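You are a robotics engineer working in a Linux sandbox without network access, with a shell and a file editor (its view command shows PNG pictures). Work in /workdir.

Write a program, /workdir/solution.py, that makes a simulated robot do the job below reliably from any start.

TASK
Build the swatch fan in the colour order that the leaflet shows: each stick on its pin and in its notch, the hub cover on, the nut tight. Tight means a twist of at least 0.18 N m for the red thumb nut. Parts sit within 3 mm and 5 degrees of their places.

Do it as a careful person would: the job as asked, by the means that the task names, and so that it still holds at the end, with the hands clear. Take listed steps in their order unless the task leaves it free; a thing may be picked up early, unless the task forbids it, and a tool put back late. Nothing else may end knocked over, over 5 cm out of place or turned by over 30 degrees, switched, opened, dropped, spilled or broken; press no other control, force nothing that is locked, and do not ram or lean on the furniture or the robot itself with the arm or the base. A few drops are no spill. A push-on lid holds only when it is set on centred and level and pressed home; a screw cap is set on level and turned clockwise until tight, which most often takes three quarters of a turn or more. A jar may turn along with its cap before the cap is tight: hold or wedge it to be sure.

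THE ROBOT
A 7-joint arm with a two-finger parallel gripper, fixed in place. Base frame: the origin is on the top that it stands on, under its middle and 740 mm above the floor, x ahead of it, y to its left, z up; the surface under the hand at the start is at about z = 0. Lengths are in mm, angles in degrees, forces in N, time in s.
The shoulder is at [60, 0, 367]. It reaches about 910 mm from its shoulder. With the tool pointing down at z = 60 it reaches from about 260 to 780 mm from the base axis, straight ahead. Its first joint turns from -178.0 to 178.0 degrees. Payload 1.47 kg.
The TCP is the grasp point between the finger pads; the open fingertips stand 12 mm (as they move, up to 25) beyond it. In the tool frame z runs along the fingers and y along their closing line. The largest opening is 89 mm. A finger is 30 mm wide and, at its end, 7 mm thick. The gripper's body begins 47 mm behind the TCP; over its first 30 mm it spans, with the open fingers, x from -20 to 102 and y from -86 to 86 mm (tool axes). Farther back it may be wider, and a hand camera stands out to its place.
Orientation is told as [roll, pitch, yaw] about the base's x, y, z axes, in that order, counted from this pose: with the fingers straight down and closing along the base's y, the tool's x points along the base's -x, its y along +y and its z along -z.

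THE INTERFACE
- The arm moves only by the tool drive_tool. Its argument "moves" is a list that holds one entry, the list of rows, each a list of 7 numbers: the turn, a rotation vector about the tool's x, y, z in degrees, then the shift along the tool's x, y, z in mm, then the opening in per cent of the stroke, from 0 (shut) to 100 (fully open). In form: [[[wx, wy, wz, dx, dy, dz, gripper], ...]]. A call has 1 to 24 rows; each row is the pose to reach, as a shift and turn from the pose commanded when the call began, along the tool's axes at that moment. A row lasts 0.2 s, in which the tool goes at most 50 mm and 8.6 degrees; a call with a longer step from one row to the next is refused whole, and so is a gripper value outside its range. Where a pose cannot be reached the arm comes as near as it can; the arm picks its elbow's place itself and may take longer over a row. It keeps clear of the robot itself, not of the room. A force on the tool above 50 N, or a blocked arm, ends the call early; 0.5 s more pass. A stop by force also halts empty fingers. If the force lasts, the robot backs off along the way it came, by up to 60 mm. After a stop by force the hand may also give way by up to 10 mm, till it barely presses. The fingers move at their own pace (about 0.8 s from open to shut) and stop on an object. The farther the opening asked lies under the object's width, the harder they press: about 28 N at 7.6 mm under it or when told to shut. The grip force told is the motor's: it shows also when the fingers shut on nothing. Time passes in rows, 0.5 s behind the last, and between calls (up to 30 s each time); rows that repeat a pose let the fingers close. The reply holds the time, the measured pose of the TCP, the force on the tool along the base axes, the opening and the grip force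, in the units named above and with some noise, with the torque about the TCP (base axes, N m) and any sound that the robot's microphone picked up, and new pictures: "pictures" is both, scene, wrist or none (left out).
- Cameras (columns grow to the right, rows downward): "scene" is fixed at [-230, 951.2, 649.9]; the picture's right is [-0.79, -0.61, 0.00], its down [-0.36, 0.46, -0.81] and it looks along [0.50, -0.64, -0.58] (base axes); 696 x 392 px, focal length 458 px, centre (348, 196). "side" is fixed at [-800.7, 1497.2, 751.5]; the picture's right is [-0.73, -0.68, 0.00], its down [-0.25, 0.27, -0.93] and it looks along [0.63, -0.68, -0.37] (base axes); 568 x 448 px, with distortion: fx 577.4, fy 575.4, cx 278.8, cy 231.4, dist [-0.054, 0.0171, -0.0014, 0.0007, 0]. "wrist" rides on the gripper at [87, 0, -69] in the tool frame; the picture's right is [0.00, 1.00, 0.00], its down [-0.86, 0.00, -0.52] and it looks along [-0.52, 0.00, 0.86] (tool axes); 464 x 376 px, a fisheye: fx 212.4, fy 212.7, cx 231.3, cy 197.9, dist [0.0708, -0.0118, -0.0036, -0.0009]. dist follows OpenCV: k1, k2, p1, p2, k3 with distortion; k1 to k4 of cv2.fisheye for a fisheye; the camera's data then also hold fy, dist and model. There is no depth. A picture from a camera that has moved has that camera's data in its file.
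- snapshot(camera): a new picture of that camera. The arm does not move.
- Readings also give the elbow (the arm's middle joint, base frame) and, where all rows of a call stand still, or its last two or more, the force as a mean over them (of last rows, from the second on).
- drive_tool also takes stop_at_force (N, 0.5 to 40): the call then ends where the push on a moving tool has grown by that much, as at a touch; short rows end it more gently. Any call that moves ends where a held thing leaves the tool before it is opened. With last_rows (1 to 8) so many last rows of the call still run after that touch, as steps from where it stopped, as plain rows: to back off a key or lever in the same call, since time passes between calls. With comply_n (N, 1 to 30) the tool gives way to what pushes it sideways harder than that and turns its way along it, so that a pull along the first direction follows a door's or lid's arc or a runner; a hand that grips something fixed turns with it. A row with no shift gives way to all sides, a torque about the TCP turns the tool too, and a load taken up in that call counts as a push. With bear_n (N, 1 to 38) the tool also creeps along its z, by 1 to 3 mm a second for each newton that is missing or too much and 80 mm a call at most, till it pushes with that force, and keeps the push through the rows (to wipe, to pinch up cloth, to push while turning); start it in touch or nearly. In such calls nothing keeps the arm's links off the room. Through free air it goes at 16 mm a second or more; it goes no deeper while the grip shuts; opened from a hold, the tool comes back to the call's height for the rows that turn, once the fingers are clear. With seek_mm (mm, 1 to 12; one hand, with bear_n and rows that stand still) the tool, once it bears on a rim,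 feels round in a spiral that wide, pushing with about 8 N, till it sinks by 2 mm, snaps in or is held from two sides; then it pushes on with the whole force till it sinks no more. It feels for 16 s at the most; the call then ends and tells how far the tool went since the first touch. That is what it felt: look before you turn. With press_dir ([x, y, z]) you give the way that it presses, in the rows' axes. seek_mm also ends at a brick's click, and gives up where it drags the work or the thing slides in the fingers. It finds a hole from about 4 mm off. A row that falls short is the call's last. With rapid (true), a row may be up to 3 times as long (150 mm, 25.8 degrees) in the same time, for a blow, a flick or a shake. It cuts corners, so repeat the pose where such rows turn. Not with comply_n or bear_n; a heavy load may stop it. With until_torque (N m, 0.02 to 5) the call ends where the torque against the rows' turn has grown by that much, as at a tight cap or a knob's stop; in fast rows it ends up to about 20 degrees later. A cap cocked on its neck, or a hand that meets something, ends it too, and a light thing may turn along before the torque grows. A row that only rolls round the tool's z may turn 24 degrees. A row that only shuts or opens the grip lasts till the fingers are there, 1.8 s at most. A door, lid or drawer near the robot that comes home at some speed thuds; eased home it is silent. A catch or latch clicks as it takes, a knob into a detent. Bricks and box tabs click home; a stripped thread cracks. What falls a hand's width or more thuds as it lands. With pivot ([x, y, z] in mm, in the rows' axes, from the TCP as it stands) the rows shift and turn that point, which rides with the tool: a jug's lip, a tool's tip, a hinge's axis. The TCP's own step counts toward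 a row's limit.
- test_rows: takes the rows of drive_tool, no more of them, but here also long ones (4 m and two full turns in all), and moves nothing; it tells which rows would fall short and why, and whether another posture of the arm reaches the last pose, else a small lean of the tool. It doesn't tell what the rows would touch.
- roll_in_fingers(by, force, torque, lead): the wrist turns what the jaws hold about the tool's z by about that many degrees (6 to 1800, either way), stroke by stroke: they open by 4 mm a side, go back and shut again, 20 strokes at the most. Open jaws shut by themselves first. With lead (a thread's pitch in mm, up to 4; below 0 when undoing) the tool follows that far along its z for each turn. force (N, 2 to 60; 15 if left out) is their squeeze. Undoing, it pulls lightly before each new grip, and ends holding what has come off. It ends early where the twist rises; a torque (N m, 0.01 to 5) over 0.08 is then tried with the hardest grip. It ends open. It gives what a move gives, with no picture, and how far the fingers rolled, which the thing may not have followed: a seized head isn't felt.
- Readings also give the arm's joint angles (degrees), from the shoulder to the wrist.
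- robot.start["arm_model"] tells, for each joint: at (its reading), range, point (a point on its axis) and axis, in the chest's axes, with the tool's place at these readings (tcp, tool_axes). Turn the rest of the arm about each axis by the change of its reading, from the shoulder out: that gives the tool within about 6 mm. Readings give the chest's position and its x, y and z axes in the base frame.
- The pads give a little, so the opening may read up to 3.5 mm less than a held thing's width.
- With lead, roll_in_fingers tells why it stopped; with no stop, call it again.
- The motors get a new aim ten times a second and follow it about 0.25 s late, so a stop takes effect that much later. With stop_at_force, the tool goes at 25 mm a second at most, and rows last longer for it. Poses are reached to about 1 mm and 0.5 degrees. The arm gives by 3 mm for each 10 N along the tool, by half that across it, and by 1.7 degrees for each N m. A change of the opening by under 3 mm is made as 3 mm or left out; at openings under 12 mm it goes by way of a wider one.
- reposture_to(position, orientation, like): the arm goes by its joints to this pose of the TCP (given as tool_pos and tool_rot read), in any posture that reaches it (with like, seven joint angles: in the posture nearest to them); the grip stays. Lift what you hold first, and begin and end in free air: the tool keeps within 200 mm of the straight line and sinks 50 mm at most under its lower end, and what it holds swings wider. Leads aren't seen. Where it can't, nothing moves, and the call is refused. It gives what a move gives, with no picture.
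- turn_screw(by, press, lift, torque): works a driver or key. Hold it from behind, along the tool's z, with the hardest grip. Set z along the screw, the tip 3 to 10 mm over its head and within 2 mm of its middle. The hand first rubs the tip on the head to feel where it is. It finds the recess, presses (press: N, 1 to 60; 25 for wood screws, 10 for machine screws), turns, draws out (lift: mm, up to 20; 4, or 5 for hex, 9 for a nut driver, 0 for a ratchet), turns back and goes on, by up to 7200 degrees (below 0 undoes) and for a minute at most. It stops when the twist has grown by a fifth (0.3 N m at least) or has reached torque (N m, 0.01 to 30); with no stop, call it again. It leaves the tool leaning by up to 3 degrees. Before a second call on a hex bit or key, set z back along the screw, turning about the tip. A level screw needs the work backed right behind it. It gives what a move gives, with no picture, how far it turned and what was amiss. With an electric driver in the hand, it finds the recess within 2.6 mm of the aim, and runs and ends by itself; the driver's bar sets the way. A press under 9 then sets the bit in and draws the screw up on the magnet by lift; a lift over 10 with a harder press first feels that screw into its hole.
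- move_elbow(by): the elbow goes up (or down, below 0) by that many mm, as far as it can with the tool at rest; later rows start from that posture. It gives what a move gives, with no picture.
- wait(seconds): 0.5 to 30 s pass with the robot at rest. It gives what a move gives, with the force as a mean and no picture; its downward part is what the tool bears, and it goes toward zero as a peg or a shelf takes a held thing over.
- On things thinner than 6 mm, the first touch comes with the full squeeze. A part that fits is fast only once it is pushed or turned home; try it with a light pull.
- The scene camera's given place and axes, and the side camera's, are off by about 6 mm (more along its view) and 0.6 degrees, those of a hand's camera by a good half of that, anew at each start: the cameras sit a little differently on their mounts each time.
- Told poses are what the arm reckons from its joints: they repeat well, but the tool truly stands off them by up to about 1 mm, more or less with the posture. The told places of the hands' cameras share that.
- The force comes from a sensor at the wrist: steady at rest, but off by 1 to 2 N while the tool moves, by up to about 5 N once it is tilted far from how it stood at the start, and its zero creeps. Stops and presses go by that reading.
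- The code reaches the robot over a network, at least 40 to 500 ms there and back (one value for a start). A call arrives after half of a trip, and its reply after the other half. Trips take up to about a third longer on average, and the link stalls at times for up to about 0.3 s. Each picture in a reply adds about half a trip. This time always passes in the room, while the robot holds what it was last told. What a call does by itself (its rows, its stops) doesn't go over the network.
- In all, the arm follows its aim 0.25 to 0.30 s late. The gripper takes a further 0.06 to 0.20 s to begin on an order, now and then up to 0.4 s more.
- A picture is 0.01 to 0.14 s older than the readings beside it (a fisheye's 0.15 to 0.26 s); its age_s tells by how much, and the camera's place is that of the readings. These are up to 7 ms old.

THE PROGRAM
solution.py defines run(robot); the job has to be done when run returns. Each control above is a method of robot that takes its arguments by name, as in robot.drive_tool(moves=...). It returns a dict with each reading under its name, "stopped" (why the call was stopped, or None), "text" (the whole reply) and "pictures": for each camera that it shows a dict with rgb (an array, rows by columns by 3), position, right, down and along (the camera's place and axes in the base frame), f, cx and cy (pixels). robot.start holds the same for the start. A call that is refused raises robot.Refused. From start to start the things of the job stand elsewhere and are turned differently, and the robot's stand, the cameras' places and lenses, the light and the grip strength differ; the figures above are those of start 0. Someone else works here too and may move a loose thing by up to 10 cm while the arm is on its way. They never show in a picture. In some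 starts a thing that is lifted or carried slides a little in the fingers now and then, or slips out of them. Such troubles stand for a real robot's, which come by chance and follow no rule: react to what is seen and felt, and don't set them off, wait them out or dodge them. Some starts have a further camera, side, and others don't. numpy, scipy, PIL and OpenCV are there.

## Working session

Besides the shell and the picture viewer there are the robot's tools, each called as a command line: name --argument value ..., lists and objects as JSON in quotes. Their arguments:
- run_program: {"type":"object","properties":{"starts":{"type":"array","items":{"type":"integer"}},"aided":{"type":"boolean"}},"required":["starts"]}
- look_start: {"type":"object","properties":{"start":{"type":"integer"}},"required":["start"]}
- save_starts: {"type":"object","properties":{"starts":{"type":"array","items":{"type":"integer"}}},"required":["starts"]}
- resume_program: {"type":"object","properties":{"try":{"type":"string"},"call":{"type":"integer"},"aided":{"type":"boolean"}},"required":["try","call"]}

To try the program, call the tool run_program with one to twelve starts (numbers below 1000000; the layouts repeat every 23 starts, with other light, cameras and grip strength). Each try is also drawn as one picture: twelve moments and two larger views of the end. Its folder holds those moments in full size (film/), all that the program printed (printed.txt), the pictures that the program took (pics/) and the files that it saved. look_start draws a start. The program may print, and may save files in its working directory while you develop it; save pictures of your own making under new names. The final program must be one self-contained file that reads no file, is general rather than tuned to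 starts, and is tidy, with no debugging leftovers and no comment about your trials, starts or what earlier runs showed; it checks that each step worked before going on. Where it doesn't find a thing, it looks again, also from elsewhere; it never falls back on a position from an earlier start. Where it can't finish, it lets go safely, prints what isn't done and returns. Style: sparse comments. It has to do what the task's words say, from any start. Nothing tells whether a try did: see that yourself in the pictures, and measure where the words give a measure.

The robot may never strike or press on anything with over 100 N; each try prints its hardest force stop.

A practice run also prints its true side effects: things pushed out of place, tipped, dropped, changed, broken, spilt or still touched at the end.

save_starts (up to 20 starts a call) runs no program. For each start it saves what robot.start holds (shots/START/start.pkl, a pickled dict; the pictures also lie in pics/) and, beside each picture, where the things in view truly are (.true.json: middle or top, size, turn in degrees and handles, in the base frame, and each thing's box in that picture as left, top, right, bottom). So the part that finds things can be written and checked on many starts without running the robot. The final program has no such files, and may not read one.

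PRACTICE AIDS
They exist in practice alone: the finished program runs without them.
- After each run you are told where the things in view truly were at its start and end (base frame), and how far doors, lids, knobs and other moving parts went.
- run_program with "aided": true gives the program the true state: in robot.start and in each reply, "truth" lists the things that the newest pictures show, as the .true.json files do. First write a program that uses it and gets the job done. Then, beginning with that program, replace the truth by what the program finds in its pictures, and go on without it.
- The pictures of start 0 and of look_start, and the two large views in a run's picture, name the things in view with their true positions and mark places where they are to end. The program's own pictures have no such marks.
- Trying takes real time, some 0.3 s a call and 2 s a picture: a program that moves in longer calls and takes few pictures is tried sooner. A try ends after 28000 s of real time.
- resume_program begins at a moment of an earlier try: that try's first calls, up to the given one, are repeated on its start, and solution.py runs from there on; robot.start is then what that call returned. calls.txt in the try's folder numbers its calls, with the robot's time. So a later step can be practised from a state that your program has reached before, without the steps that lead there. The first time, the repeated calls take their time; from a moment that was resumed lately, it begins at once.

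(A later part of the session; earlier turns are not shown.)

```bash
cd /workdir; cat src/b_view.py
```

```text
# ---------------------------------------------------------------- pictures

def tone(rgb):
    """Red-green, yellow-blue and lightness; a cast or a change of exposure only shifts them."""
    rgb = np.asarray(rgb, np.float32)
    r, g, b = np.moveaxis(rgb, -1, 0)
    total = r + g + b + 40
    return np.stack([(r - g) / total, (g - b) / total, 0.25 * np.log(total)], -1)


def pick(image, uv, how=cv2.INTER_LINEAR):
    flat = np.clip(uv.reshape(-1, 2), -9, 9999).astype(np.float32)
    grid = np.pad(flat, ((0, -len(flat) % 256), (0, 0))).reshape(-1, 256, 2)
    out = cv2.remap(image, grid, None, how).reshape(grid.shape[0] * 256, -1)
    return out[:len(flat)].reshape(uv.shape[:-1] + image.shape[2:])


def camera_pose(picture):
    m = pose(picture["position"])
    axes = np.array([picture["right"], picture["down"], picture["along"]]).T
    m[:3, :3] = Rotation.from_matrix(axes).as_matrix()
    return m


class View:
    """A picture, its camera, and the mask of the pixels that show the room."""

    def __init__(self, picture):
        self.rgb = np.asarray(picture["rgb"], np.float32)
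        self.told = self.pose = camera_pose(picture)
        self.focal = np.array([picture["f"], picture.get("fy", picture["f"])])
        self.middle = np.array([picture["cx"], picture["cy"]])
        self.dist = picture.get("dist")
        self.fisheye = picture.get("model") == "fisheye"
        self.mask = np.zeros(self.rgb.shape[:2], np.uint8)
        self.mask[2:-2, 2:-2] = 1
        if self.fisheye:
            v, u = np.indices(self.mask.shape)
            self.mask[np.hypot(u - self.middle[0], v - self.middle[1]) > 226] = 0
        self.tones = tone(cv2.GaussianBlur(self.rgb, (0, 0), 0.7))
        lit = self.rgb.min(2) * self.mask * (self.rgb.max(2) < 250)
        self.white = np.median(self.tones[lit >= np.percentile(lit, 96)], 0)

    def project(self, points, camera=None):
        x, y, z = np.moveaxis(apply(inv(self.pose if camera is None else camera), points), -1, 0)
        if self.fisheye:
            r = np.maximum(np.hypot(x, y), 1e-9)
            t = np.minimum(np.arctan2(r, z), 1.5)
            scale = t * np.polyval([*self.dist[::-1], 1], t * t) / r
            u, v = x * scale, y * scale
        else:
            u, v = (np.clip(c / np.maximum(z, 1e-3), -1.5, 1.5) for c in (x, y))
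            if self.dist is not None:
                k1, k2, p1, p2, k3 = self.dist
                r2 = u * u + v * v
                scale = np.polyval([k3, k2, k1, 1], r2)
                u, v = (u * scale + 2 * p1 * u * v + p2 * (r2 + 2 * u * u),
                        v * scale + 2 * p2 * u * v + p1 * (r2 + 2 * v * v))
        return np.stack([u, v], -1) * self.focal + self.middle

    def shows(self, uv):
        return pick(self.mask, uv, cv2.INTER_NEAREST) > 0

    def sample(self, points):
        uv = self.project(points)
        return pick(self.tones, uv), self.shows(uv)

    def without(self, bodies):
        """The same view with these convex bodies (each a set of points) masked."""
        view = copy.copy(self)
        view.mask = self.mask.copy()
        for body in bodies:
            hull = cv2.convexHull(np.round(self.project(body)).astype(np.int32))
            cv2.fillConvexPoly(view.mask, hull, 0)
        return view


def hand_bodies(width):
    """What of the hand its own camera sees, in the tool frame."""
    tip, half = fingertip(width), width / 2
    bodies = [box((-20, 24), (y, y + 26), (-47, -80)) for y in range(-52, 52, 26)]
    for side in (-1, 1):
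        bodies += [box((-16, 16), side * np.array([half - 0.8, half + 8.5]), (tip + 2, tip - 20)),
                   box((-17, 17), side * np.array([half - 0.8, half + 16]), (tip - 14, tip - 50)),
                   box((-19, 19), side * np.array([half + 2, half + 26]), (tip - 36, tip - 62)),
                   box((-19, 19), side * np.array([half + 2, half + 55]), (tip - 54, tip - 75))]
    return bodies


def stick_bodies(place):
    return [apply(place, box((x, x + 32), (-7, 7), (0, 4))) for x in (-8, 22, 52)] + [
        apply(place, box((82, 121), (-10.5, 10.5), (0, 5)))]


def cover_bodies(place):
    return [apply(place, np.vstack([ring(COVER_RADIUS + 2), ring(BOSS_RADIUS, COVER_HEIGHT)]))]


def nut_bodies(place):
    return [apply(place, np.vstack([ring(NUT_RADIUS + 2, z) for z in (0, NUT_HEIGHT)]))]


# ---------------------------------------------------------------- finding things roughly

class Pattern:
    """A thing as coloured spots. Its first spot, `size` in radius, is what catches the eye."""

    def __init__(self, spots, size, yaw_step):
        self.points = np.vstack([np.atleast_2d(p) for p, _, _ in spots])
        counts = [len(np.atleast_2d(p)) for p, _, _ in spots]
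        self.tones = np.repeat([tone(c) for _, c, _ in spots], counts, 0)
        self.weights = np.repeat([w / n for (_, _, w), n in zip(spots, counts)], counts)
        self.eye = np.atleast_2d(spots[0][0]).mean(0)
        self.size, self.yaw_step = size, yaw_step

    def score(self, view, places, z):
        """The correlation with the picture at each place: rows of the eye's x, y and the yaw."""
        a = np.radians(places[:, 2:])
        x, y = (self.points - self.eye)[:, :2].T
        points = np.stack(np.broadcast_arrays(
            places[:, :1] + np.cos(a) * x - np.sin(a) * y,
            places[:, 1:2] + np.sin(a) * x + np.cos(a) * y, self.points[:, 2] + z), -1)
        seen, shown = view.sample(points)
        w = (shown * self.weights)[..., None]
        total = w.sum(1, keepdims=True) + 1e-9
        seen = seen - (w * seen).sum(1, keepdims=True) / total
        want = self.tones - (w * self.tones).sum(1, keepdims=True) / total
        both, first, second = ((w * p * q).sum((1, 2)) for p, q in ((seen, want), (seen, seen), (want, want)))
        share = total[:, 0, 0] / self.weights.sum()
        return both / np.sqrt((first + 0.03 * second) * second + 1e-12) * np.minimum(1, share / 0.8)

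    def seeds(self, view, z, near, span, count):
        step = self.size / 3
        axis = np.arange(-span, span, step)
        grid = np.stack(np.broadcast_arrays(near[0] + axis[:, None], near[1] + axis, self.eye[2] + z), -1)
        seen, shown = view.sample(grid)
        off = (seen - view.white - self.tones[0] + tone(WHITE)) * [1, 1, 0.6]
        like = (np.exp(-(off ** 2).sum(-1) / 0.03) * shown).astype(np.float32)
        blob = cv2.GaussianBlur(like, (0, 0), 1.7) - 0.9 * cv2.GaussianBlur(like, (0, 0), 5)
        peaks = np.argwhere((blob == maximum_filter(blob, 5)) & (blob > 0.02))
        peaks = peaks[np.argsort(-blob[tuple(peaks.T)])[:count]]
        return grid[tuple(peaks.T)][:, :2]

    def climb(self, view, place, z):
        moves = box(*[(0, -1, 1)] * 2, (0, -1, 1) if self.yaw_step < 360 else (0,))
        step = np.array([self.size / 3, self.size / 3, self.yaw_step / 2])
        for _ in range(24):
            scores = self.score(view, place + moves * step, z)
            best = int(scores.argmax())
            place = place + moves[best] * step
            step = step if best else step / 2
            if step[0] < 0.25:
                break
        return float(scores[best]), place

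    def search(self, view, z=0.0, near=(60, 0), span=1000.0, count=12):
        """Likely poses with their scores, the best first."""
        yaws = np.arange(0.0, 360.0, self.yaw_step)
        tries = []
        for seed in self.seeds(view, z, near, span, count):
            places = np.c_[np.tile(seed, (len(yaws), 1)), yaws]
            scores = self.score(view, places, z)
            tops = np.flatnonzero(scores == maximum_filter(scores, 5, mode="wrap"))
            tries += [(scores[i], places[i]) for i in tops[np.argsort(-scores[tops])[:2]]]
        found = [self.climb(view, p, z) for _, p in sorted(tries, key=lambda t: -t[0])[:8]]
        return [(s, level((x, y, z), yaw) @ pose(-self.eye * [1, 1, 0]))
                for s, (x, y, yaw) in sorted(found, key=lambda t: -t[0])]


def disc(radius, z=0.0):
    return np.vstack([ring(radius * r, z, n) for r, n in ((0.35, 5), (0.8, 11))])


def stand_pattern():
    wine, wood = (115, 50, 48), (205, 175, 135)
    arc = np.arange(-30.0, 211.0, 12.0)
    rim = np.arange(0.0, 181.0, 9.0)
    return Pattern([
        (disc(50, HUB_TOP), wine, 1.0),
        (np.vstack([r * heading(arc) for r in (68, 90)]) + BASE_TOP * Z, WHITE, 1.5),
        (np.vstack([113 * heading(SLOTS + d) for d in (-3, 0, 3)]) + HUB_TOP * Z, wine, 1.0),
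        (113 * heading(SLOTS[1:] + 9) + BASE_TOP * Z, (185, 180, 178), 0.3),
        (box((-112, 112), (-12, -28, -44), (BASE_TOP,)), WHITE, 0.4),
        (np.vstack([box(range(-110, 111, 20), (-72,), (0,)), 145 * heading(rim)]), wood, 0.8),
    ], 50, 6)


def nail_half(x):
    return np.interp(x, NAIL_X, NAIL_HALF)


def nail_points():
    return np.array([(x, s * nail_half(x), 4) for x in (88, 92, 96, 100, 104, 108, 112, 115)
                     for s in (-0.75, -0.4, 0.4, 0.75)])


def handle_points():
    return box([*range(6, 42, 5), *range(62, 82, 4)], (-3, 0, 3), (4,))


def stick_pattern(colour):
    around = [(x, s * (nail_half(x) + 3), 3) for x in (88, 94, 100, 106, 110, 114, 118) for s in (-1, 1)]
    return Pattern([
        (nail_points(), COLOURS[colour], 1.0),
        (around + [(123, 0, 3)], (190, 183, 175), 1.0),
        (handle_points(), WHITE, 1.0),
        (box(range(20, 68, 6), (-9, 9), (2,)), (165, 158, 150), 0.6),
    ], 10, 6)


def cover_pattern():
    brass = (175, 140, 60)
    return Pattern([(disc(50, 3), brass, 0.6), (ring(45, 3), brass, 0.6), (ring(56, 1), WHITE, 1.0)], 45, 360)


def nut_pattern():
    return Pattern([(np.vstack([ring(9.5, z, 10) for z in (4, 10, 14)]), (170, 45, 45), 1.0),
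                    (ring(22, 7), (190, 180, 170), 1.0)], 13, 360)


def on_sheet(points):
    """From right and up on the leaflet to its frame, whose origin is the middle of its lower edge."""
    points = np.asarray(points, float)
    lean = np.radians(LEAFLET_LEAN)
    return points[..., :1] * X + points[..., 1:2] * np.array([0, np.sin(lean), np.cos(lean)])


PLAN_MIDDLE, PLAN_TIPS = np.array([133.7, 49.3, 0]), 54.0


def leaflet_pattern():
    ochre, paper, grey = (160, 120, 55), (190, 180, 175), (145, 132, 125)
    lower = np.arange(-190, 191, 20)
    spots = [
        (PLAN_MIDDLE + np.vstack([ring(10, 0, 8), ring(15.5, 0, 12)]), ochre, 1.0),
        (PLAN_MIDDLE + ring(2, 0, 4), (115, 45, 40), 0.3),
        (PLAN_MIDDLE + box((-41, -26, 26, 41), (-5, -17), (0,)), grey, 0.5),
        (PLAN_MIDDLE + np.vstack([70 * heading(SLOTS[1:-1]), box(range(-50, 51, 20), (-29,), (0,))]), paper, 1.0),
        (box(range(75, 195, 8), (132, 138), (0,)), (115, 108, 105), 0.3),
        ((-2, 62, 0) + ring(12, 0, 10), ochre, 0.6),
        ((-135, 60, 0) + ring(14, 0, 10), ochre, 0.5),
        ((-123, 130, 0) + ring(6, 0, 6), (95, 35, 32), 0.3),
        ((-133.5, 187, 0) + disc(21), (75, 38, 38), 0.5),
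        (np.vstack([(u, 176, 0) + disc(16) for u in (6, 132.5)]), (130, 88, 85), 0.4),
        (np.vstack([box(lower, (16,), (0,)), box((-50, -25, 0, 25, 50), (130,), (0,)),
                    box((-66, 66), (30, 60, 100, 160, 185), (0,))]), paper, 2.0),
    ]
    return Pattern([(on_sheet(p), c, w) for p, c, w in spots], 20, 4)


STAND, COVER, NUT, LEAFLET = stand_pattern(), cover_pattern(), nut_pattern(), leaflet_pattern()
STICKS = {colour: stick_pattern(colour) for colour in COLOURS}


def tone_of(view, points):
    seen, shown = view.sample(points)
    return np.median(seen[shown], 0) if shown.mean() > 0.4 else np.full(3, np.nan)


def colour_gaps(tint):
    """How far a tone, taken against white, lies from each of the colours."""
    known = tone(list(COLOURS.values())) - tone(WHITE)
    return norm((known - tint) * [1, 1, 0.7], axis=1)


def colour_of(view, stick):
    gaps = colour_gaps(tone_of(view, apply(stick, nail_points())) - tone_of(view, apply(stick, handle_points())))
    return list(COLOURS)[gaps.argmin()] if gaps.min() < 0.2 else None


def read_order(view, leaflet):
    """The colours of the leaflet's view from above, left to right; None if they aren't plain."""
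    gaps = []
    for angle in SLOTS:
        spot = PLAN_MIDDLE + PLAN_TIPS * heading(angle) + disc(2.2)
        paper = PLAN_MIDDLE + np.vstack([r * heading(angle + np.array([-9, 9])) for r in (53, 57, 61)])
        tip, white = (tone_of(view, apply(leaflet, on_sheet(p))) for p in (spot, paper))
        gaps.append(colour_gaps(tip - white))
    gaps = np.array(gaps)
    if not np.isfinite(gaps).all():
        return None
    rows, names = linear_sum_assignment(gaps)
    plain = gaps[rows, names].max() < 0.25 and (gaps.argmin(1) == names).sum() >= 8
    return [list(COLOURS)[i] for i in names] if plain else None
```

```bash
cd /workdir; cat lib1.py; echo ------; cat ba0.py; echo -----; cat t_coarse.py; echo ----; cat vis.py; cat kin.py
```

```text
import numpy as np, os, pickle, json
from scipy.spatial.transform import Rotation as Rot
DOWN=np.diag([-1.,1,-1])
def turn(v):
    a=np.linalg.norm(v)
    if a<1e-12: return np.eye(3)
    x,y,z=np.asarray(v)/a; K=np.array([[0,-z,y],[z,0,-x],[-y,x,0]])
    return np.eye(3)+np.sin(a)*K+(1-np.cos(a))*K@K
def rot(rpy): return Rot.from_euler('xyz',rpy,degrees=True).as_matrix()@DOWN
def rpy(R): return Rot.from_matrix(R@DOWN).as_euler('xyz',degrees=True)
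def rvec(R): return Rot.from_matrix(R).as_rotvec()
def wrap(a): return (a+180)%360-180
def lean(yaw,az,t):
    a=np.radians(az)
    return turn(np.radians(t)*np.array([np.sin(a),-np.cos(a),0]))@rot([0,0,yaw])
class Kin:
    def __init__(s,start):
        m=start['arm_model']; s.at=np.array(m['at']); s.lim=np.array(m['range'])
        C=np.array(start['chest axes']).T; o=np.array(start['chest position'])
        s.pt=np.array(m['point'])@C.T+o; s.ax=np.array(m['axis'])@C.T; s.ax/=np.linalg.norm(s.ax,axis=1)[:,None]
        s.tcp=C@np.array(m['tcp'])+o; s.Rt=Rot.from_matrix(C@np.array(m['tool_axes']).T).as_matrix()
    def fk(s,q):
        R=np.eye(3); t=np.zeros(3); pts=[]; axs=[]
        for i in range(7):
            pts.append(R@s.pt[i]+t); axs.append(R@s.ax[i])
            Q=turn(s.ax[i]*np.radians(q[i]-s.at[i]))
            t=t+R@(s.pt[i]-Q@s.pt[i]); R=R@Q
        return R@s.tcp+t,R@s.Rt,np.array(pts),np.array(axs)
    def ik(s,p,R,margin=4):
        d=p-R[:,2]*247-s.pt[0]; az=np.degrees(np.arctan2(d[1],d[0]))
        q=np.array([az,30,0,120,0,30,wrap(180+az-rpy(R)[2])])
        lo,hi=s.lim[:,0]+margin,s.lim[:,1]-margin; lo[3]=30; hi[3]=s.lim[3,1]-2
        q=np.clip(q,lo,hi)
        for it in range(60):
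            t,Rq,pts,axs=s.fk(q)
            e=np.r_[(p-t)/300,rvec(R@Rq.T)]
            J=np.vstack([np.cross(axs,t-pts).T/300,axs.T])
            w=np.array([1e-4,1e-4,.03,1e-4,.01,1e-4,1e-4])*(1 if it<40 else 0.01)
            pull=np.radians([0,0,-q[2],0,-q[4],0,0])*(it<40)
            free=np.ones(7,bool)
            for _ in range(3):
                Jf=J*free
                dq=np.linalg.solve(Jf.T@Jf+np.diag(w**2+1e-5),Jf.T@e+w**2*pull*free)
                bad=((q<=lo)&(dq<0))|((q>=hi)&(dq>0))
                if not (bad&free).any(): break
                free&=~bad
            dq=np.degrees(dq)*free; dq*=min(1,20/max(abs(dq).max(),1e-9))
            q=np.clip(q+dq,lo,hi)
        return q if np.linalg.norm(e)<2e-3 else None
class A:
    def __init__(s,robot):
        s.r=robot; s.T={}; s.note(robot.start); s.g=min(100,robot.start['width']/0.888)
        s.k=Kin(robot.start if 'arm_model' in robot.start else pickle.load(open('/workdir/shots/0/start.pkl','rb')))
    def note(s,o):
        s.o=o; s.p=np.array(o['tool_pos'],float); s.R=rot(o['tool_rot'])
        for t in o.get('truth',[]) or []: s.T[t['name']]=t
        return o
    def show(s,p):
        o=s.o
        print(np.round(p,1),'->',o['t'],o['tool_pos'],o['tool_rot'],np.round(o['joint angles']).astype(int).tolist(),(o['stopped'] or '')[:60],o['contact_force'],o['moment'],o['width'],o['grasp_force'])
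    def rows(s,p,R,step=45):
        p=np.array(p,float)
        d=s.R.T@(p-s.p); w=np.degrees(rvec(s.R.T@R))
        n=int(max(1,np.ceil(np.linalg.norm(d)/step),np.ceil(np.linalg.norm(w)/8.2)))
        rows=[[*(w*(i+1)/n),*(d*(i+1)/n),s.g] for i in range(n)]
        return [[float(x) for x in r] for r in rows]
    def go(s,p,R=None,pics='none',g=None,step=45,**kw):
        if R is None: R=s.R
        if g is not None: s.g=g
        s.note(s.r.drive_tool(moves=[s.rows(p,R,step)],pictures=pics,**kw)); s.show(p)
        return s.o
    def post(s,p,R):
        q=s.k.ik(np.array(p,float),R); print('like',np.round(q))
        s.note(s.r.reposture_to(position=[float(x) for x in p],orientation=[float(x) for x in rpy(R)],like=[float(x) for x in q])); s.show(p)
        return s.o
    def snap(s,c='wrist'): return s.r.snapshot(camera=c)
------
from vis import *
from lib1 import turn
from scipy.optimize import least_squares
import glob,sys
np.set_printoptions(precision=2,suppress=True,linewidth=150)
def corr(c,he):
    A=np.array([c['right'],c['down'],c['along']]).T
    d=dict(c); d['position']=c['position']+A@he[:3]; B=A@turn(np.radians(he[3:6]))
    d['right'],d['down'],d['along']=B.T
    return d
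names='zb zh rh rb back ri ro hw ze rp zp zs bias'.split()
g0=np.array([12,22,50,125,56,107,115,10,28,43,24,54,0.])
def model(g,camloc):
    zb,zh,rh,rb,back,ri,ro,hw,ze,rp,zp,zs,bias=g
    P=[];T=[];N=[];C=[];G=[]
    Z=np.array([0,0,1.])
    def add(p,t,n,ch,gr): P.append(p);T.append(t);N.append(n);C.append(ch);G.append(gr)
    for a in np.radians(np.arange(0,360,5)):
        n=np.array([np.cos(a),np.sin(a),0]); f=n@(camloc-50*n)
        if f<-3 and n[1]>-.3: add(rh*n+zh*Z,np.cross(Z,n),n,1,0)
        elif f>10: add(rh*n+zb*Z,np.cross(Z,n),n,1,1)
    for x in np.arange(-110,111,5):
        n=np.array([0,-1.,0])
        if abs(x)>40 and n@(camloc-[x,-56,0])<-2: add(np.array([x,-back,zb]),np.array([1.,0,0]),-n,2,2)
    for s in (-1,1):
        for y in np.arange(-44,-2,4):
            n=np.array([s,0,0.])
            if n@(camloc-[125*s,y,0])<-2: add(np.array([s*rb,y,zb]),np.array([0,1.,0]),-n,2,3)
    for k in range(10):
        a=np.radians(171-18*k); n=np.array([np.cos(a),np.sin(a),0]); t=np.cross(Z,n)
        cr,ct=camloc@n,camloc@t
        if cr<100:
            for u in (-7,-3.5,0,3.5,7): add(ri*n+u*t+zb*Z,t,-n,1,4)
            for u in (-3,0,3): add(ro*n+u*t+zh*Z,t,n,1,5)
            for s in (-1,1):
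                if s*ct<8:
                    for h in (4,8): add(ri*n+s*hw*t+(12+h)*Z,Z,s*t,1,6)
                    for r in (109,111,113): add(r*n+s*hw*t+ze*Z,n,s*t,1,7)
        elif cr>125:
            for u in (-7,-3.5,0,3.5,7): add(ro*n+u*t+zb*Z,t,n,1,8)
            for u in (-3,0,3): add(ri*n+u*t+zh*Z,t,-n,1,9)
    return map(np.array,(P,T,N,C,G))
def world(p,pose): 
    return p@turn([0,0,np.radians(pose[2])]).T+[pose[0],pose[1],0]
def measure(c,P,T,N,C,reach):
    uv=proj(c,P); t=proj(c,P+T*.5)-uv; t/=np.linalg.norm(t,axis=1)[:,None]; n=np.c_[-t[:,1],t[:,0]]
    n*=np.sign(((proj(c,P+N*.5)-uv)*n).sum(1))[:,None]
    s=np.arange(-reach-2,reach+2.01,.25)
    prof=0
    for o in (-1,0,1):
        xy=(uv[:,None]+s[None,:,None]*n[:,None]+o*t[:,None]).astype(np.float32)
        prof=prof+cv2.remap(c['rgb'].astype(np.float32),xy[...,0],xy[...,1],cv2.INTER_CUBIC)/3
    prof=prof[np.arange(len(P)),:,C]
    from scipy.ndimage import gaussian_filter1d
    d=gaussian_filter1d(prof,2.5,axis=1,order=1)*4
    i=d[:,8:-8].argmax(1)+8; r=np.arange(len(P)); a,b,e=d[r,i-1],d[r,i],d[r,i+1]
    off=s[i]+.25*np.clip((a-e)/(2*(a-2*b+e)-1e-9),-1,1)
    ok=(b>8)&(b>=a)&(b>=e)&(uv[:,1]>4)&(uv[:,1]<c['cy']+25)&(np.hypot(uv[:,0]-c['cx'],uv[:,1]-c['cy'])<215)|((b>8)&(uv[:,1]<300)&(uv[:,1]>4)&(abs(uv[:,0]-c['cx'])<45)&(c['open']))
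    return uv+off[:,None]*n,n,ok
def pins(g): 
    a=np.radians(171-18*np.arange(10)); return np.c_[g[9]*np.cos(a),g[9]*np.sin(a),np.full(10,g[10])]
def blob(c,uv):
    f=c['rgb'].astype(np.float32); f=f[...,1]-f[...,2]
    out=[];ok=[]
    for u,v in uv:
        good=8<u<455 and 8<v<c['cy']+30
        for it in range(6):
            if not good: break
            p=cv2.getRectSubPix(f,(13,13),(float(u),float(v))); y,x=np.mgrid[-6:7,-6:7]
            w=np.clip(p-np.percentile(p,50)-6,0,25)*(np.hypot(x,y)<5.5)
            if w.sum()<30: good=False; break
            u+=(w*x).sum()/w.sum(); v+=(w*y).sum()/w.sum()
        out.append((u,v)); ok.append(good)
    return np.array(out),np.array(ok)
def run(files,pose,opens):
    cams=[load(f[:-4]) for f in files]
    for c,o in zip(cams,opens): c['open']=bool(o)
    nv=len(cams)
    x=np.r_[pose,np.zeros(6),g0,np.zeros(3*nv)]
    x0=x.copy(); sig=np.r_[10,10,10,4,4,4,.5,.5,.5,np.full(11,3.),1,.5,np.full(3*nv,.3)]
    def cam(x,i):
        c=corr(cams[i],x[3:9]); c['position']=c['position']+x[22+3*i:25+3*i]; return c
    for reach in (7,5,4,3,2,2):
        M=[]
        for i in range(nv):
            c=cam(x,i); loc=turn([0,0,-np.radians(x[2])])@(c['position']-[x[0],x[1],0])
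            P,T,N,C,G=model(x[9:22],loc); Rz=turn([0,0,np.radians(x[2])])
            m,n,ok=measure(c,world(P,x),T@Rz.T,N@Rz.T,C,reach)
            b,bok=blob(c,proj(c,world(pins(x[9:22]),x)))
            M.append((loc,m,n,ok,G,b,bok))
        def res(x,parts=False):
            out=[]
            for i,(loc,m,n,ok,G,b,bok) in enumerate(M):
                c=cam(x,i); P=next(model(x[9:22],loc))
                r=((proj(c,world(P,x))-m)*n).sum(1)-x[21]
                rb=(proj(c,world(pins(x[9:22]),x))-b)[bok].ravel()
                out.append((np.r_[r[ok],rb],np.r_[G[ok],np.full(len(rb),10)]))
            r=np.concatenate([o[0] for o in out])
            if parts: return r,np.concatenate([o[1] for o in out])
            return np.r_[r,(x-x0)/sig*.3]
        for it in range(2):
            r=res(x); J=np.array([(res(x+1e-3*e)-r)/1e-3 for e in np.eye(len(x))]).T
            d=np.zeros(len(x))
            for k in range(5):
                w=1/(1+((r+J@d)/(reach*.2))**2); w[-len(x):]=1
                d=-np.linalg.solve((J.T*w)@J,(J.T*w)@r)
            x=x+d
    r,G=res(x,True)
    print('pose',x[:3],'he',x[3:9]); print({k:round(float(v),2) for k,v in zip(names,x[9:22])}); print(x[22:].reshape(-1,3).T)
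    print([(int(g),int((G==g).sum()),round(float(np.median(r[G==g])),2),round(float(np.median(abs(r[G==g]))),2)) for g in np.unique(G)])
    return [cam(x,i) for i in range(nv)],x
if __name__=='__main__':
    import pickle
    F=sorted(glob.glob('runs/008_start15/pics/*_wrist.png'))[1:]
    a=np.radians(-95); cams,x=run(F,[231+31.5*np.sin(a),351-31.5*np.cos(a),-95],[1]*6+[0]*4+[1]*2)
    pickle.dump((cams,x),open('ba15.pkl','wb'))
    F=[f'runs/004_start0/pics/{n}_wrist.png' for n in ('011','013','014')]+sorted(glob.glob('runs/006_start0/pics/*_wrist.png'))[1:8]
    a=np.radians(-17); cams,x=run(F,[186+31.5*np.sin(a),333-31.5*np.cos(a),-17],[1]*20)
    pickle.dump((cams,x),open('ba0.pkl','wb'))
-----
import sys,time,pickle,json,glob
exec(''.join(open('src/'+f).read() for f in ('a_geom.py','b_view.py')))
from kin import start,truth
def tp(T,name):
    t=T.get(name)
    if t is None: return None
    m=level([*t['centre'][:2],0],t['yaw'])
    if 'stand' in name: return m@pose([0,-34.5,0])
    if 'leaflet' in name: return m@pose([0,-97.2,0])
    if 'stick' in name: return m@pose([-56.5,0,0])
    return m
def mk(st,k):
    v=View(st['pictures'][k])
    if k=='wrist': v=v.without([apply(tool_pose(st),b) for b in hand_bodies(st['width'])])
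    return v
if __name__=='__main__':
  t0=time.time()
  for s in list(range(27))+[46,47,48,49,50]:
    st=start(s); T={}
    for r in (s%23,s%23+23,s%23+46): T.update(truth(r))
    out=[]
    for name,pat,z in (('swatch stand',STAND,0),('swatch fan leaflet',LEAFLET,0),('hub cover',COVER,4),('red thumb nut',NUT,3)):
        o=name.split()[-1][:4]+':'
        for k in ('scene','side','wrist'):
            f=pat.search(mk(st,k),z); t=tp(T,name)
            if not f: o+=' ---'; continue
            good=t is not None and norm((f[0][1]-t)[:2,3])<60 and (pat.yaw_step==360 or abs(wrap(yaw_of(f[0][1])-yaw_of(t)))<15)
            o+=' %2d%s'%(f[0][0]*100,'+' if good else ('?' if t is None else 'x'))
        out.append(o)
    print('%2d'%s,*out)
  print(time.time()-t0)
----
import numpy as np, cv2, json
from PIL import Image, ImageDraw
def load(path):
    d=json.load(open(path+'.json'))
    d={k:(np.array(v,float) if isinstance(v,list) else v) for k,v in d.items()}
    d['rgb']=np.array(Image.open(path+'.png').convert('RGB'))
    return d
def proj(c,P):
    P=np.asarray(P,float)
    Q=(P-c['position'])@np.array([c['right'],c['down'],c['along']]).T
    x,y,z=Q[...,0],Q[...,1],Q[...,2]
    fy=c.get('fy',c['f'])
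    if c.get('model')=='fisheye':
        r=np.hypot(x,y); t=np.arctan2(r,z); k=c['dist']; t2=t*t
        s=t*(1+t2*(k[0]+t2*(k[1]+t2*(k[2]+t2*k[3]))))/np.maximum(r,1e-9)
        u,v=x*s,y*s
    else:
        z=np.maximum(z,1e-6); u,v=x/z,y/z
        if 'dist' in c:
            k1,k2,p1,p2,k3=c['dist']; r2=u*u+v*v; s=1+r2*(k1+r2*(k2+r2*k3))
            u,v=u*s+2*p1*u*v+p2*(r2+2*u*u),v*s+p1*(r2+2*v*v)+2*p2*u*v
    return np.stack([u*c['f']+c['cx'],v*fy+c['cy']],-1)
def ortho(c,ctr,yaw,z,w,h,res):
    a=np.radians(yaw); ex=np.array([np.cos(a),np.sin(a),0]); ey=np.array([-np.sin(a),np.cos(a),0])
    xs=(np.arange(int(w/res))+.5)*res-w/2; ys=h/2-(np.arange(int(h/res))+.5)*res
    P=np.array([ctr[0],ctr[1],z])+xs[None,:,None]*ex+ys[:,None,None]*ey
    uv=proj(c,P).astype(np.float32)
    return cv2.remap(c['rgb'],uv[...,0],uv[...,1],cv2.INTER_CUBIC)
def grid(im,res,step=10):
    im=Image.fromarray(im); d=ImageDraw.Draw(im); W,H=im.size
    for k in range(-40,41):
        x=W/2+k*step/res; y=H/2-k*step/res
        d.line([x,0,x,8],fill=(0,255,0)); d.text((x+2,8),str(k*step),fill=(0,100,0))
        d.line([0,y,8,y],fill=(0,255,0)); d.text((10,y-5),str(k*step),fill=(0,100,0))
        for j in range(-40,41):
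            yy=H/2-j*step/res; d.ellipse([x-1,yy-1,x+1,yy+1],fill=(0,255,255))
    return np.array(im)
import numpy as np, pickle, json, glob
from scipy.spatial.transform import Rotation as Rot
R0=np.diag([-1.,1,-1])
def rot(rpy): return Rot.from_euler('xyz',rpy,degrees=True).as_matrix()@R0
class Kin:
    def __init__(s,start):
        m=start['arm_model']; s.at=np.array(m['at']); s.lim=np.array(m['range']); 
        C=np.array(start['chest axes']).T; o=np.array(start['chest position'])
        s.pt=np.array(m['point'])@C.T+o; s.ax=np.array(m['axis'])@C.T; s.ax/=np.linalg.norm(s.ax,axis=1)[:,None]
        s.tcp=C@np.array(m['tcp'])+o; s.Rt=C@np.array(m['tool_axes']).T
    def fk(s,q):
        R=np.eye(3); t=np.zeros(3); pts=[]; axs=[]
        for i in range(7):
            pts.append(R@s.pt[i]+t); axs.append(R@s.ax[i])
            Q=Rot.from_rotvec(s.ax[i]*np.radians(q[i]-s.at[i])).as_matrix()
            t=t+R@(s.pt[i]-Q@s.pt[i]); R=R@Q
        return R@s.tcp+t,R@s.Rt,np.array(pts),np.array(axs)
def truth(s):
    seen={}
    for f in glob.glob(f'shots/{s}/pics/*.true.json'):
        for t in json.load(open(f))['things']: seen[t['name']]=t
    return seen
def start(s): return pickle.load(open(f'shots/{s}/start.pkl','rb'))
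```

```bash
cd /workdir; cat mont.py; ls runs/004_start0/pics runs/008_start15/pics | head -120; python mont.py m0.png 1.5 3 runs/004_start0/pics/01[5-9]_wrist.png runs/004_start0/pics/020_wrist.png
```

```text
import sys
from PIL import Image
out,sc,cols=sys.argv[1],float(sys.argv[2]),int(sys.argv[3]); fs=sys.argv[4:]
ims=[Image.open(f).convert('RGB') for f in fs]
w=int(max(i.size[0] for i in ims)*sc); h=int(max(i.size[1] for i in ims)*sc)
W=Image.new('RGB',(w*cols,h*((len(ims)+cols-1)//cols)))
for i,im in enumerate(ims): W.paste(im.resize((int(im.size[0]*sc),int(im.size[1]*sc)),Image.BICUBIC),((i%cols)*w,(i//cols)*h))
W.save(out)
runs/004_start0/pics:
000_scene.json
000_scene.png
000_side.json
000_side.png
000_wrist.json
000_wrist.png
001_wrist.json
001_wrist.png
002_wrist.json
002_wrist.png
003_wrist.json
003_wrist.png
005_wrist.json
005_wrist.png
006_wrist.json
006_wrist.png
007_wrist.json
007_wrist.png
009_wrist.json
009_wrist.png
010_wrist.json
010_wrist.png
011_wrist.json
011_wrist.png
013_wrist.json
013_wrist.png
014_wrist.json
014_wrist.png
015_wrist.json
015_wrist.png
017_wrist.json
017_wrist.png
018_wrist.json
018_wrist.png
019_wrist.json
019_wrist.png
021_wrist.json
021_wrist.png
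022_wrist.json
022_wrist.png
023_wrist.json
023_wrist.png
025_wrist.json
025_wrist.png
026_wrist.json
026_wrist.png

runs/008_start15/pics:
000_scene.json
000_scene.png
000_side.json
000_side.png
000_wrist.json
000_wrist.png
002_wrist.json
002_wrist.png
004_wrist.json
004_wrist.png
007_wrist.json
007_wrist.png
009_wrist.json
009_wrist.png
012_wrist.json
012_wrist.png
014_wrist.json
014_wrist.png
018_wrist.json
018_wrist.png
022_wrist.json
022_wrist.png
025_wrist.json
025_wrist.png
029_wrist.json
029_wrist.png
033_wrist.json
033_wrist.png
037_wrist.json
037_wrist.pngTraceback (most recent call last):
  File "/workdir/mont.py", line 4, in <module>
    ims=[Image.open(f).convert('RGB') for f in fs]
         ~~~~~~~~~~^^^
    fp = builtins.open(filename, "rb")
FileNotFoundError: [Errno 2] No such file or directory: 'runs/004_start0/pics/020_wrist.png'
```

View /workdir/m0.png

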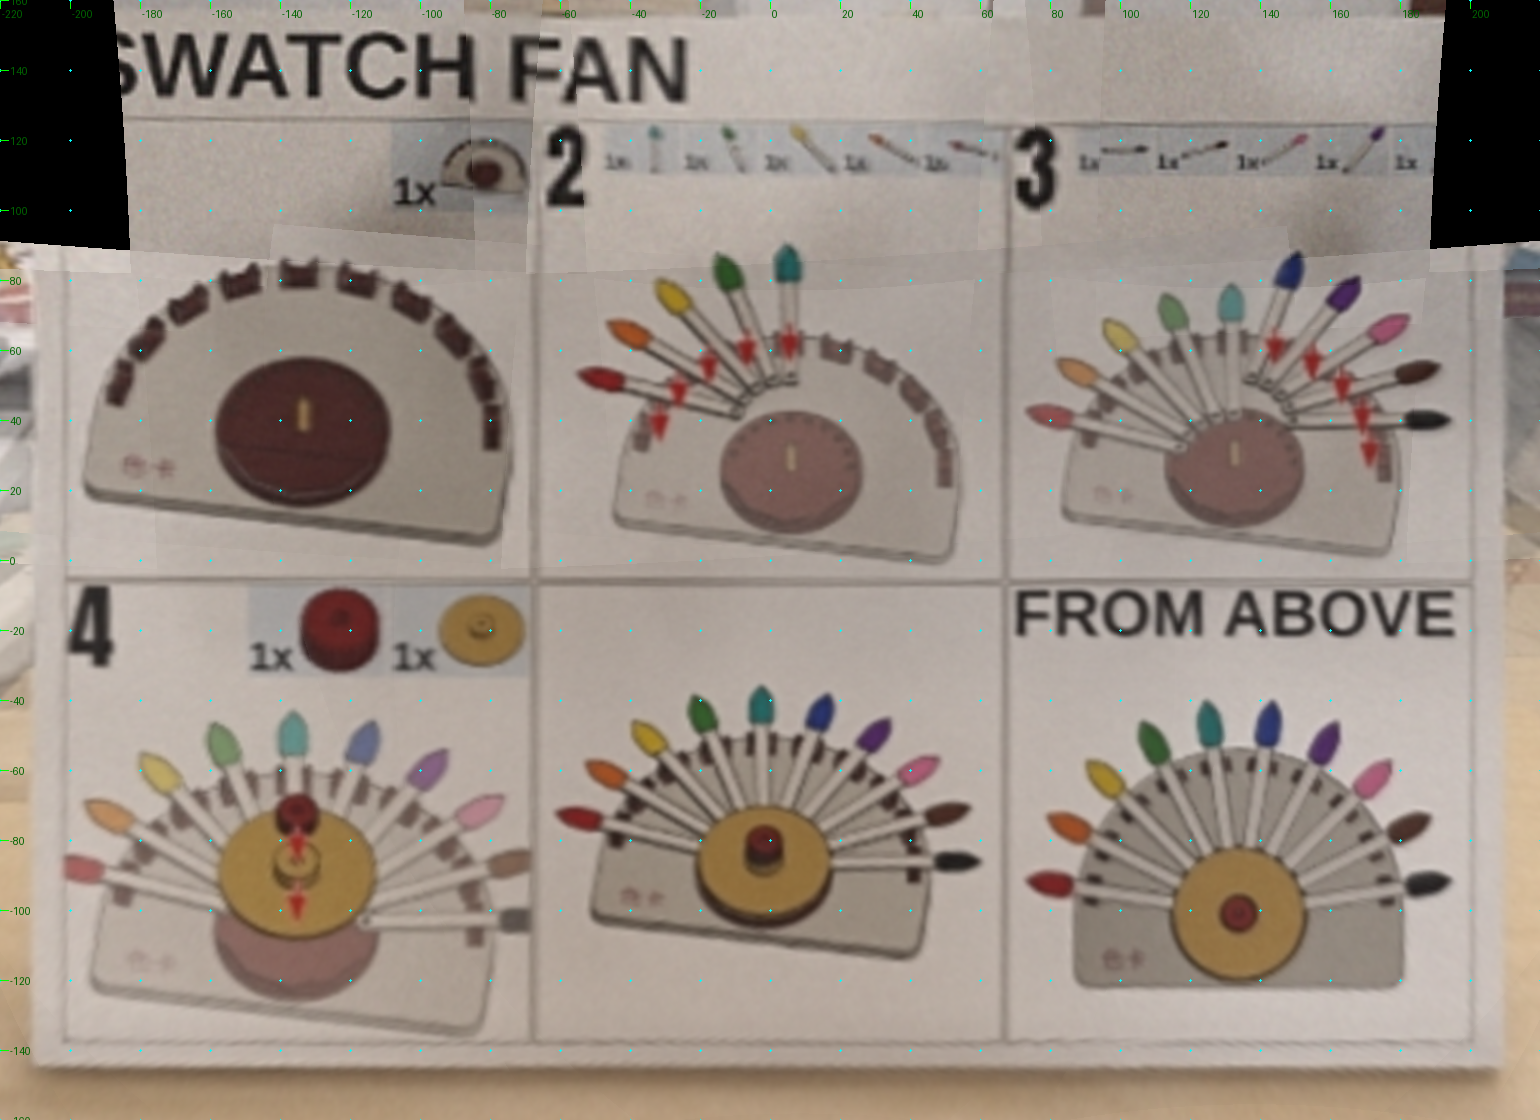

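View /workdir/start0/pics/000_scene.png

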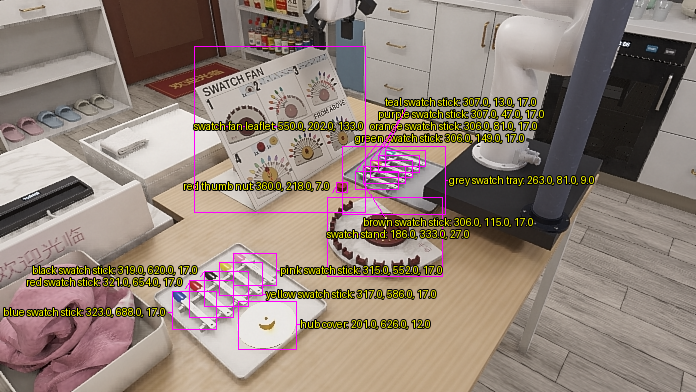

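```bash
cd /workdir; P=runs/004_start0/pics; python mont.py m0.png 1.4 3 $P/015_wrist.png $P/017_wrist.png $P/018_wrist.png $P/019_wrist.png $P/021_wrist.png $P/022_wrist.png $P/023_wrist.png $P/025_wrist.png $P/026_wrist.png; P=runs/008_start15/pics; python mont.py m1.png 1.4 3 $P/002_wrist.png $P/007_wrist.png $P/012_wrist.png $P/018_wrist.png $P/022_wrist.png $P/025_wrist.png $P/029_wrist.png $P/033_wrist.png $P/037_wrist.png; cat runs/004_start0/calls.txt | cut -c1-150
```

```text
1 1.7 s drive_tool
2 4.0 s drive_tool
3 5.7 s drive_tool
4 7.5 s drive_tool
5 9.0 s drive_tool
6 10.8 s drive_tool
7 12.5 s drive_tool
8 15.3 s drive_tool
9 18.2 s drive_tool
10 19.6 s drive_tool
11 22.5 s drive_tool
12 25.2 s drive_tool
13 26.6 s drive_tool
14 28.1 s drive_tool
15 32.2 s drive_tool
16 34.4 s drive_tool
17 36.5 s drive_tool
18 39.7 s drive_tool
19 41.6 s drive_tool
20 43.5 s drive_tool
```

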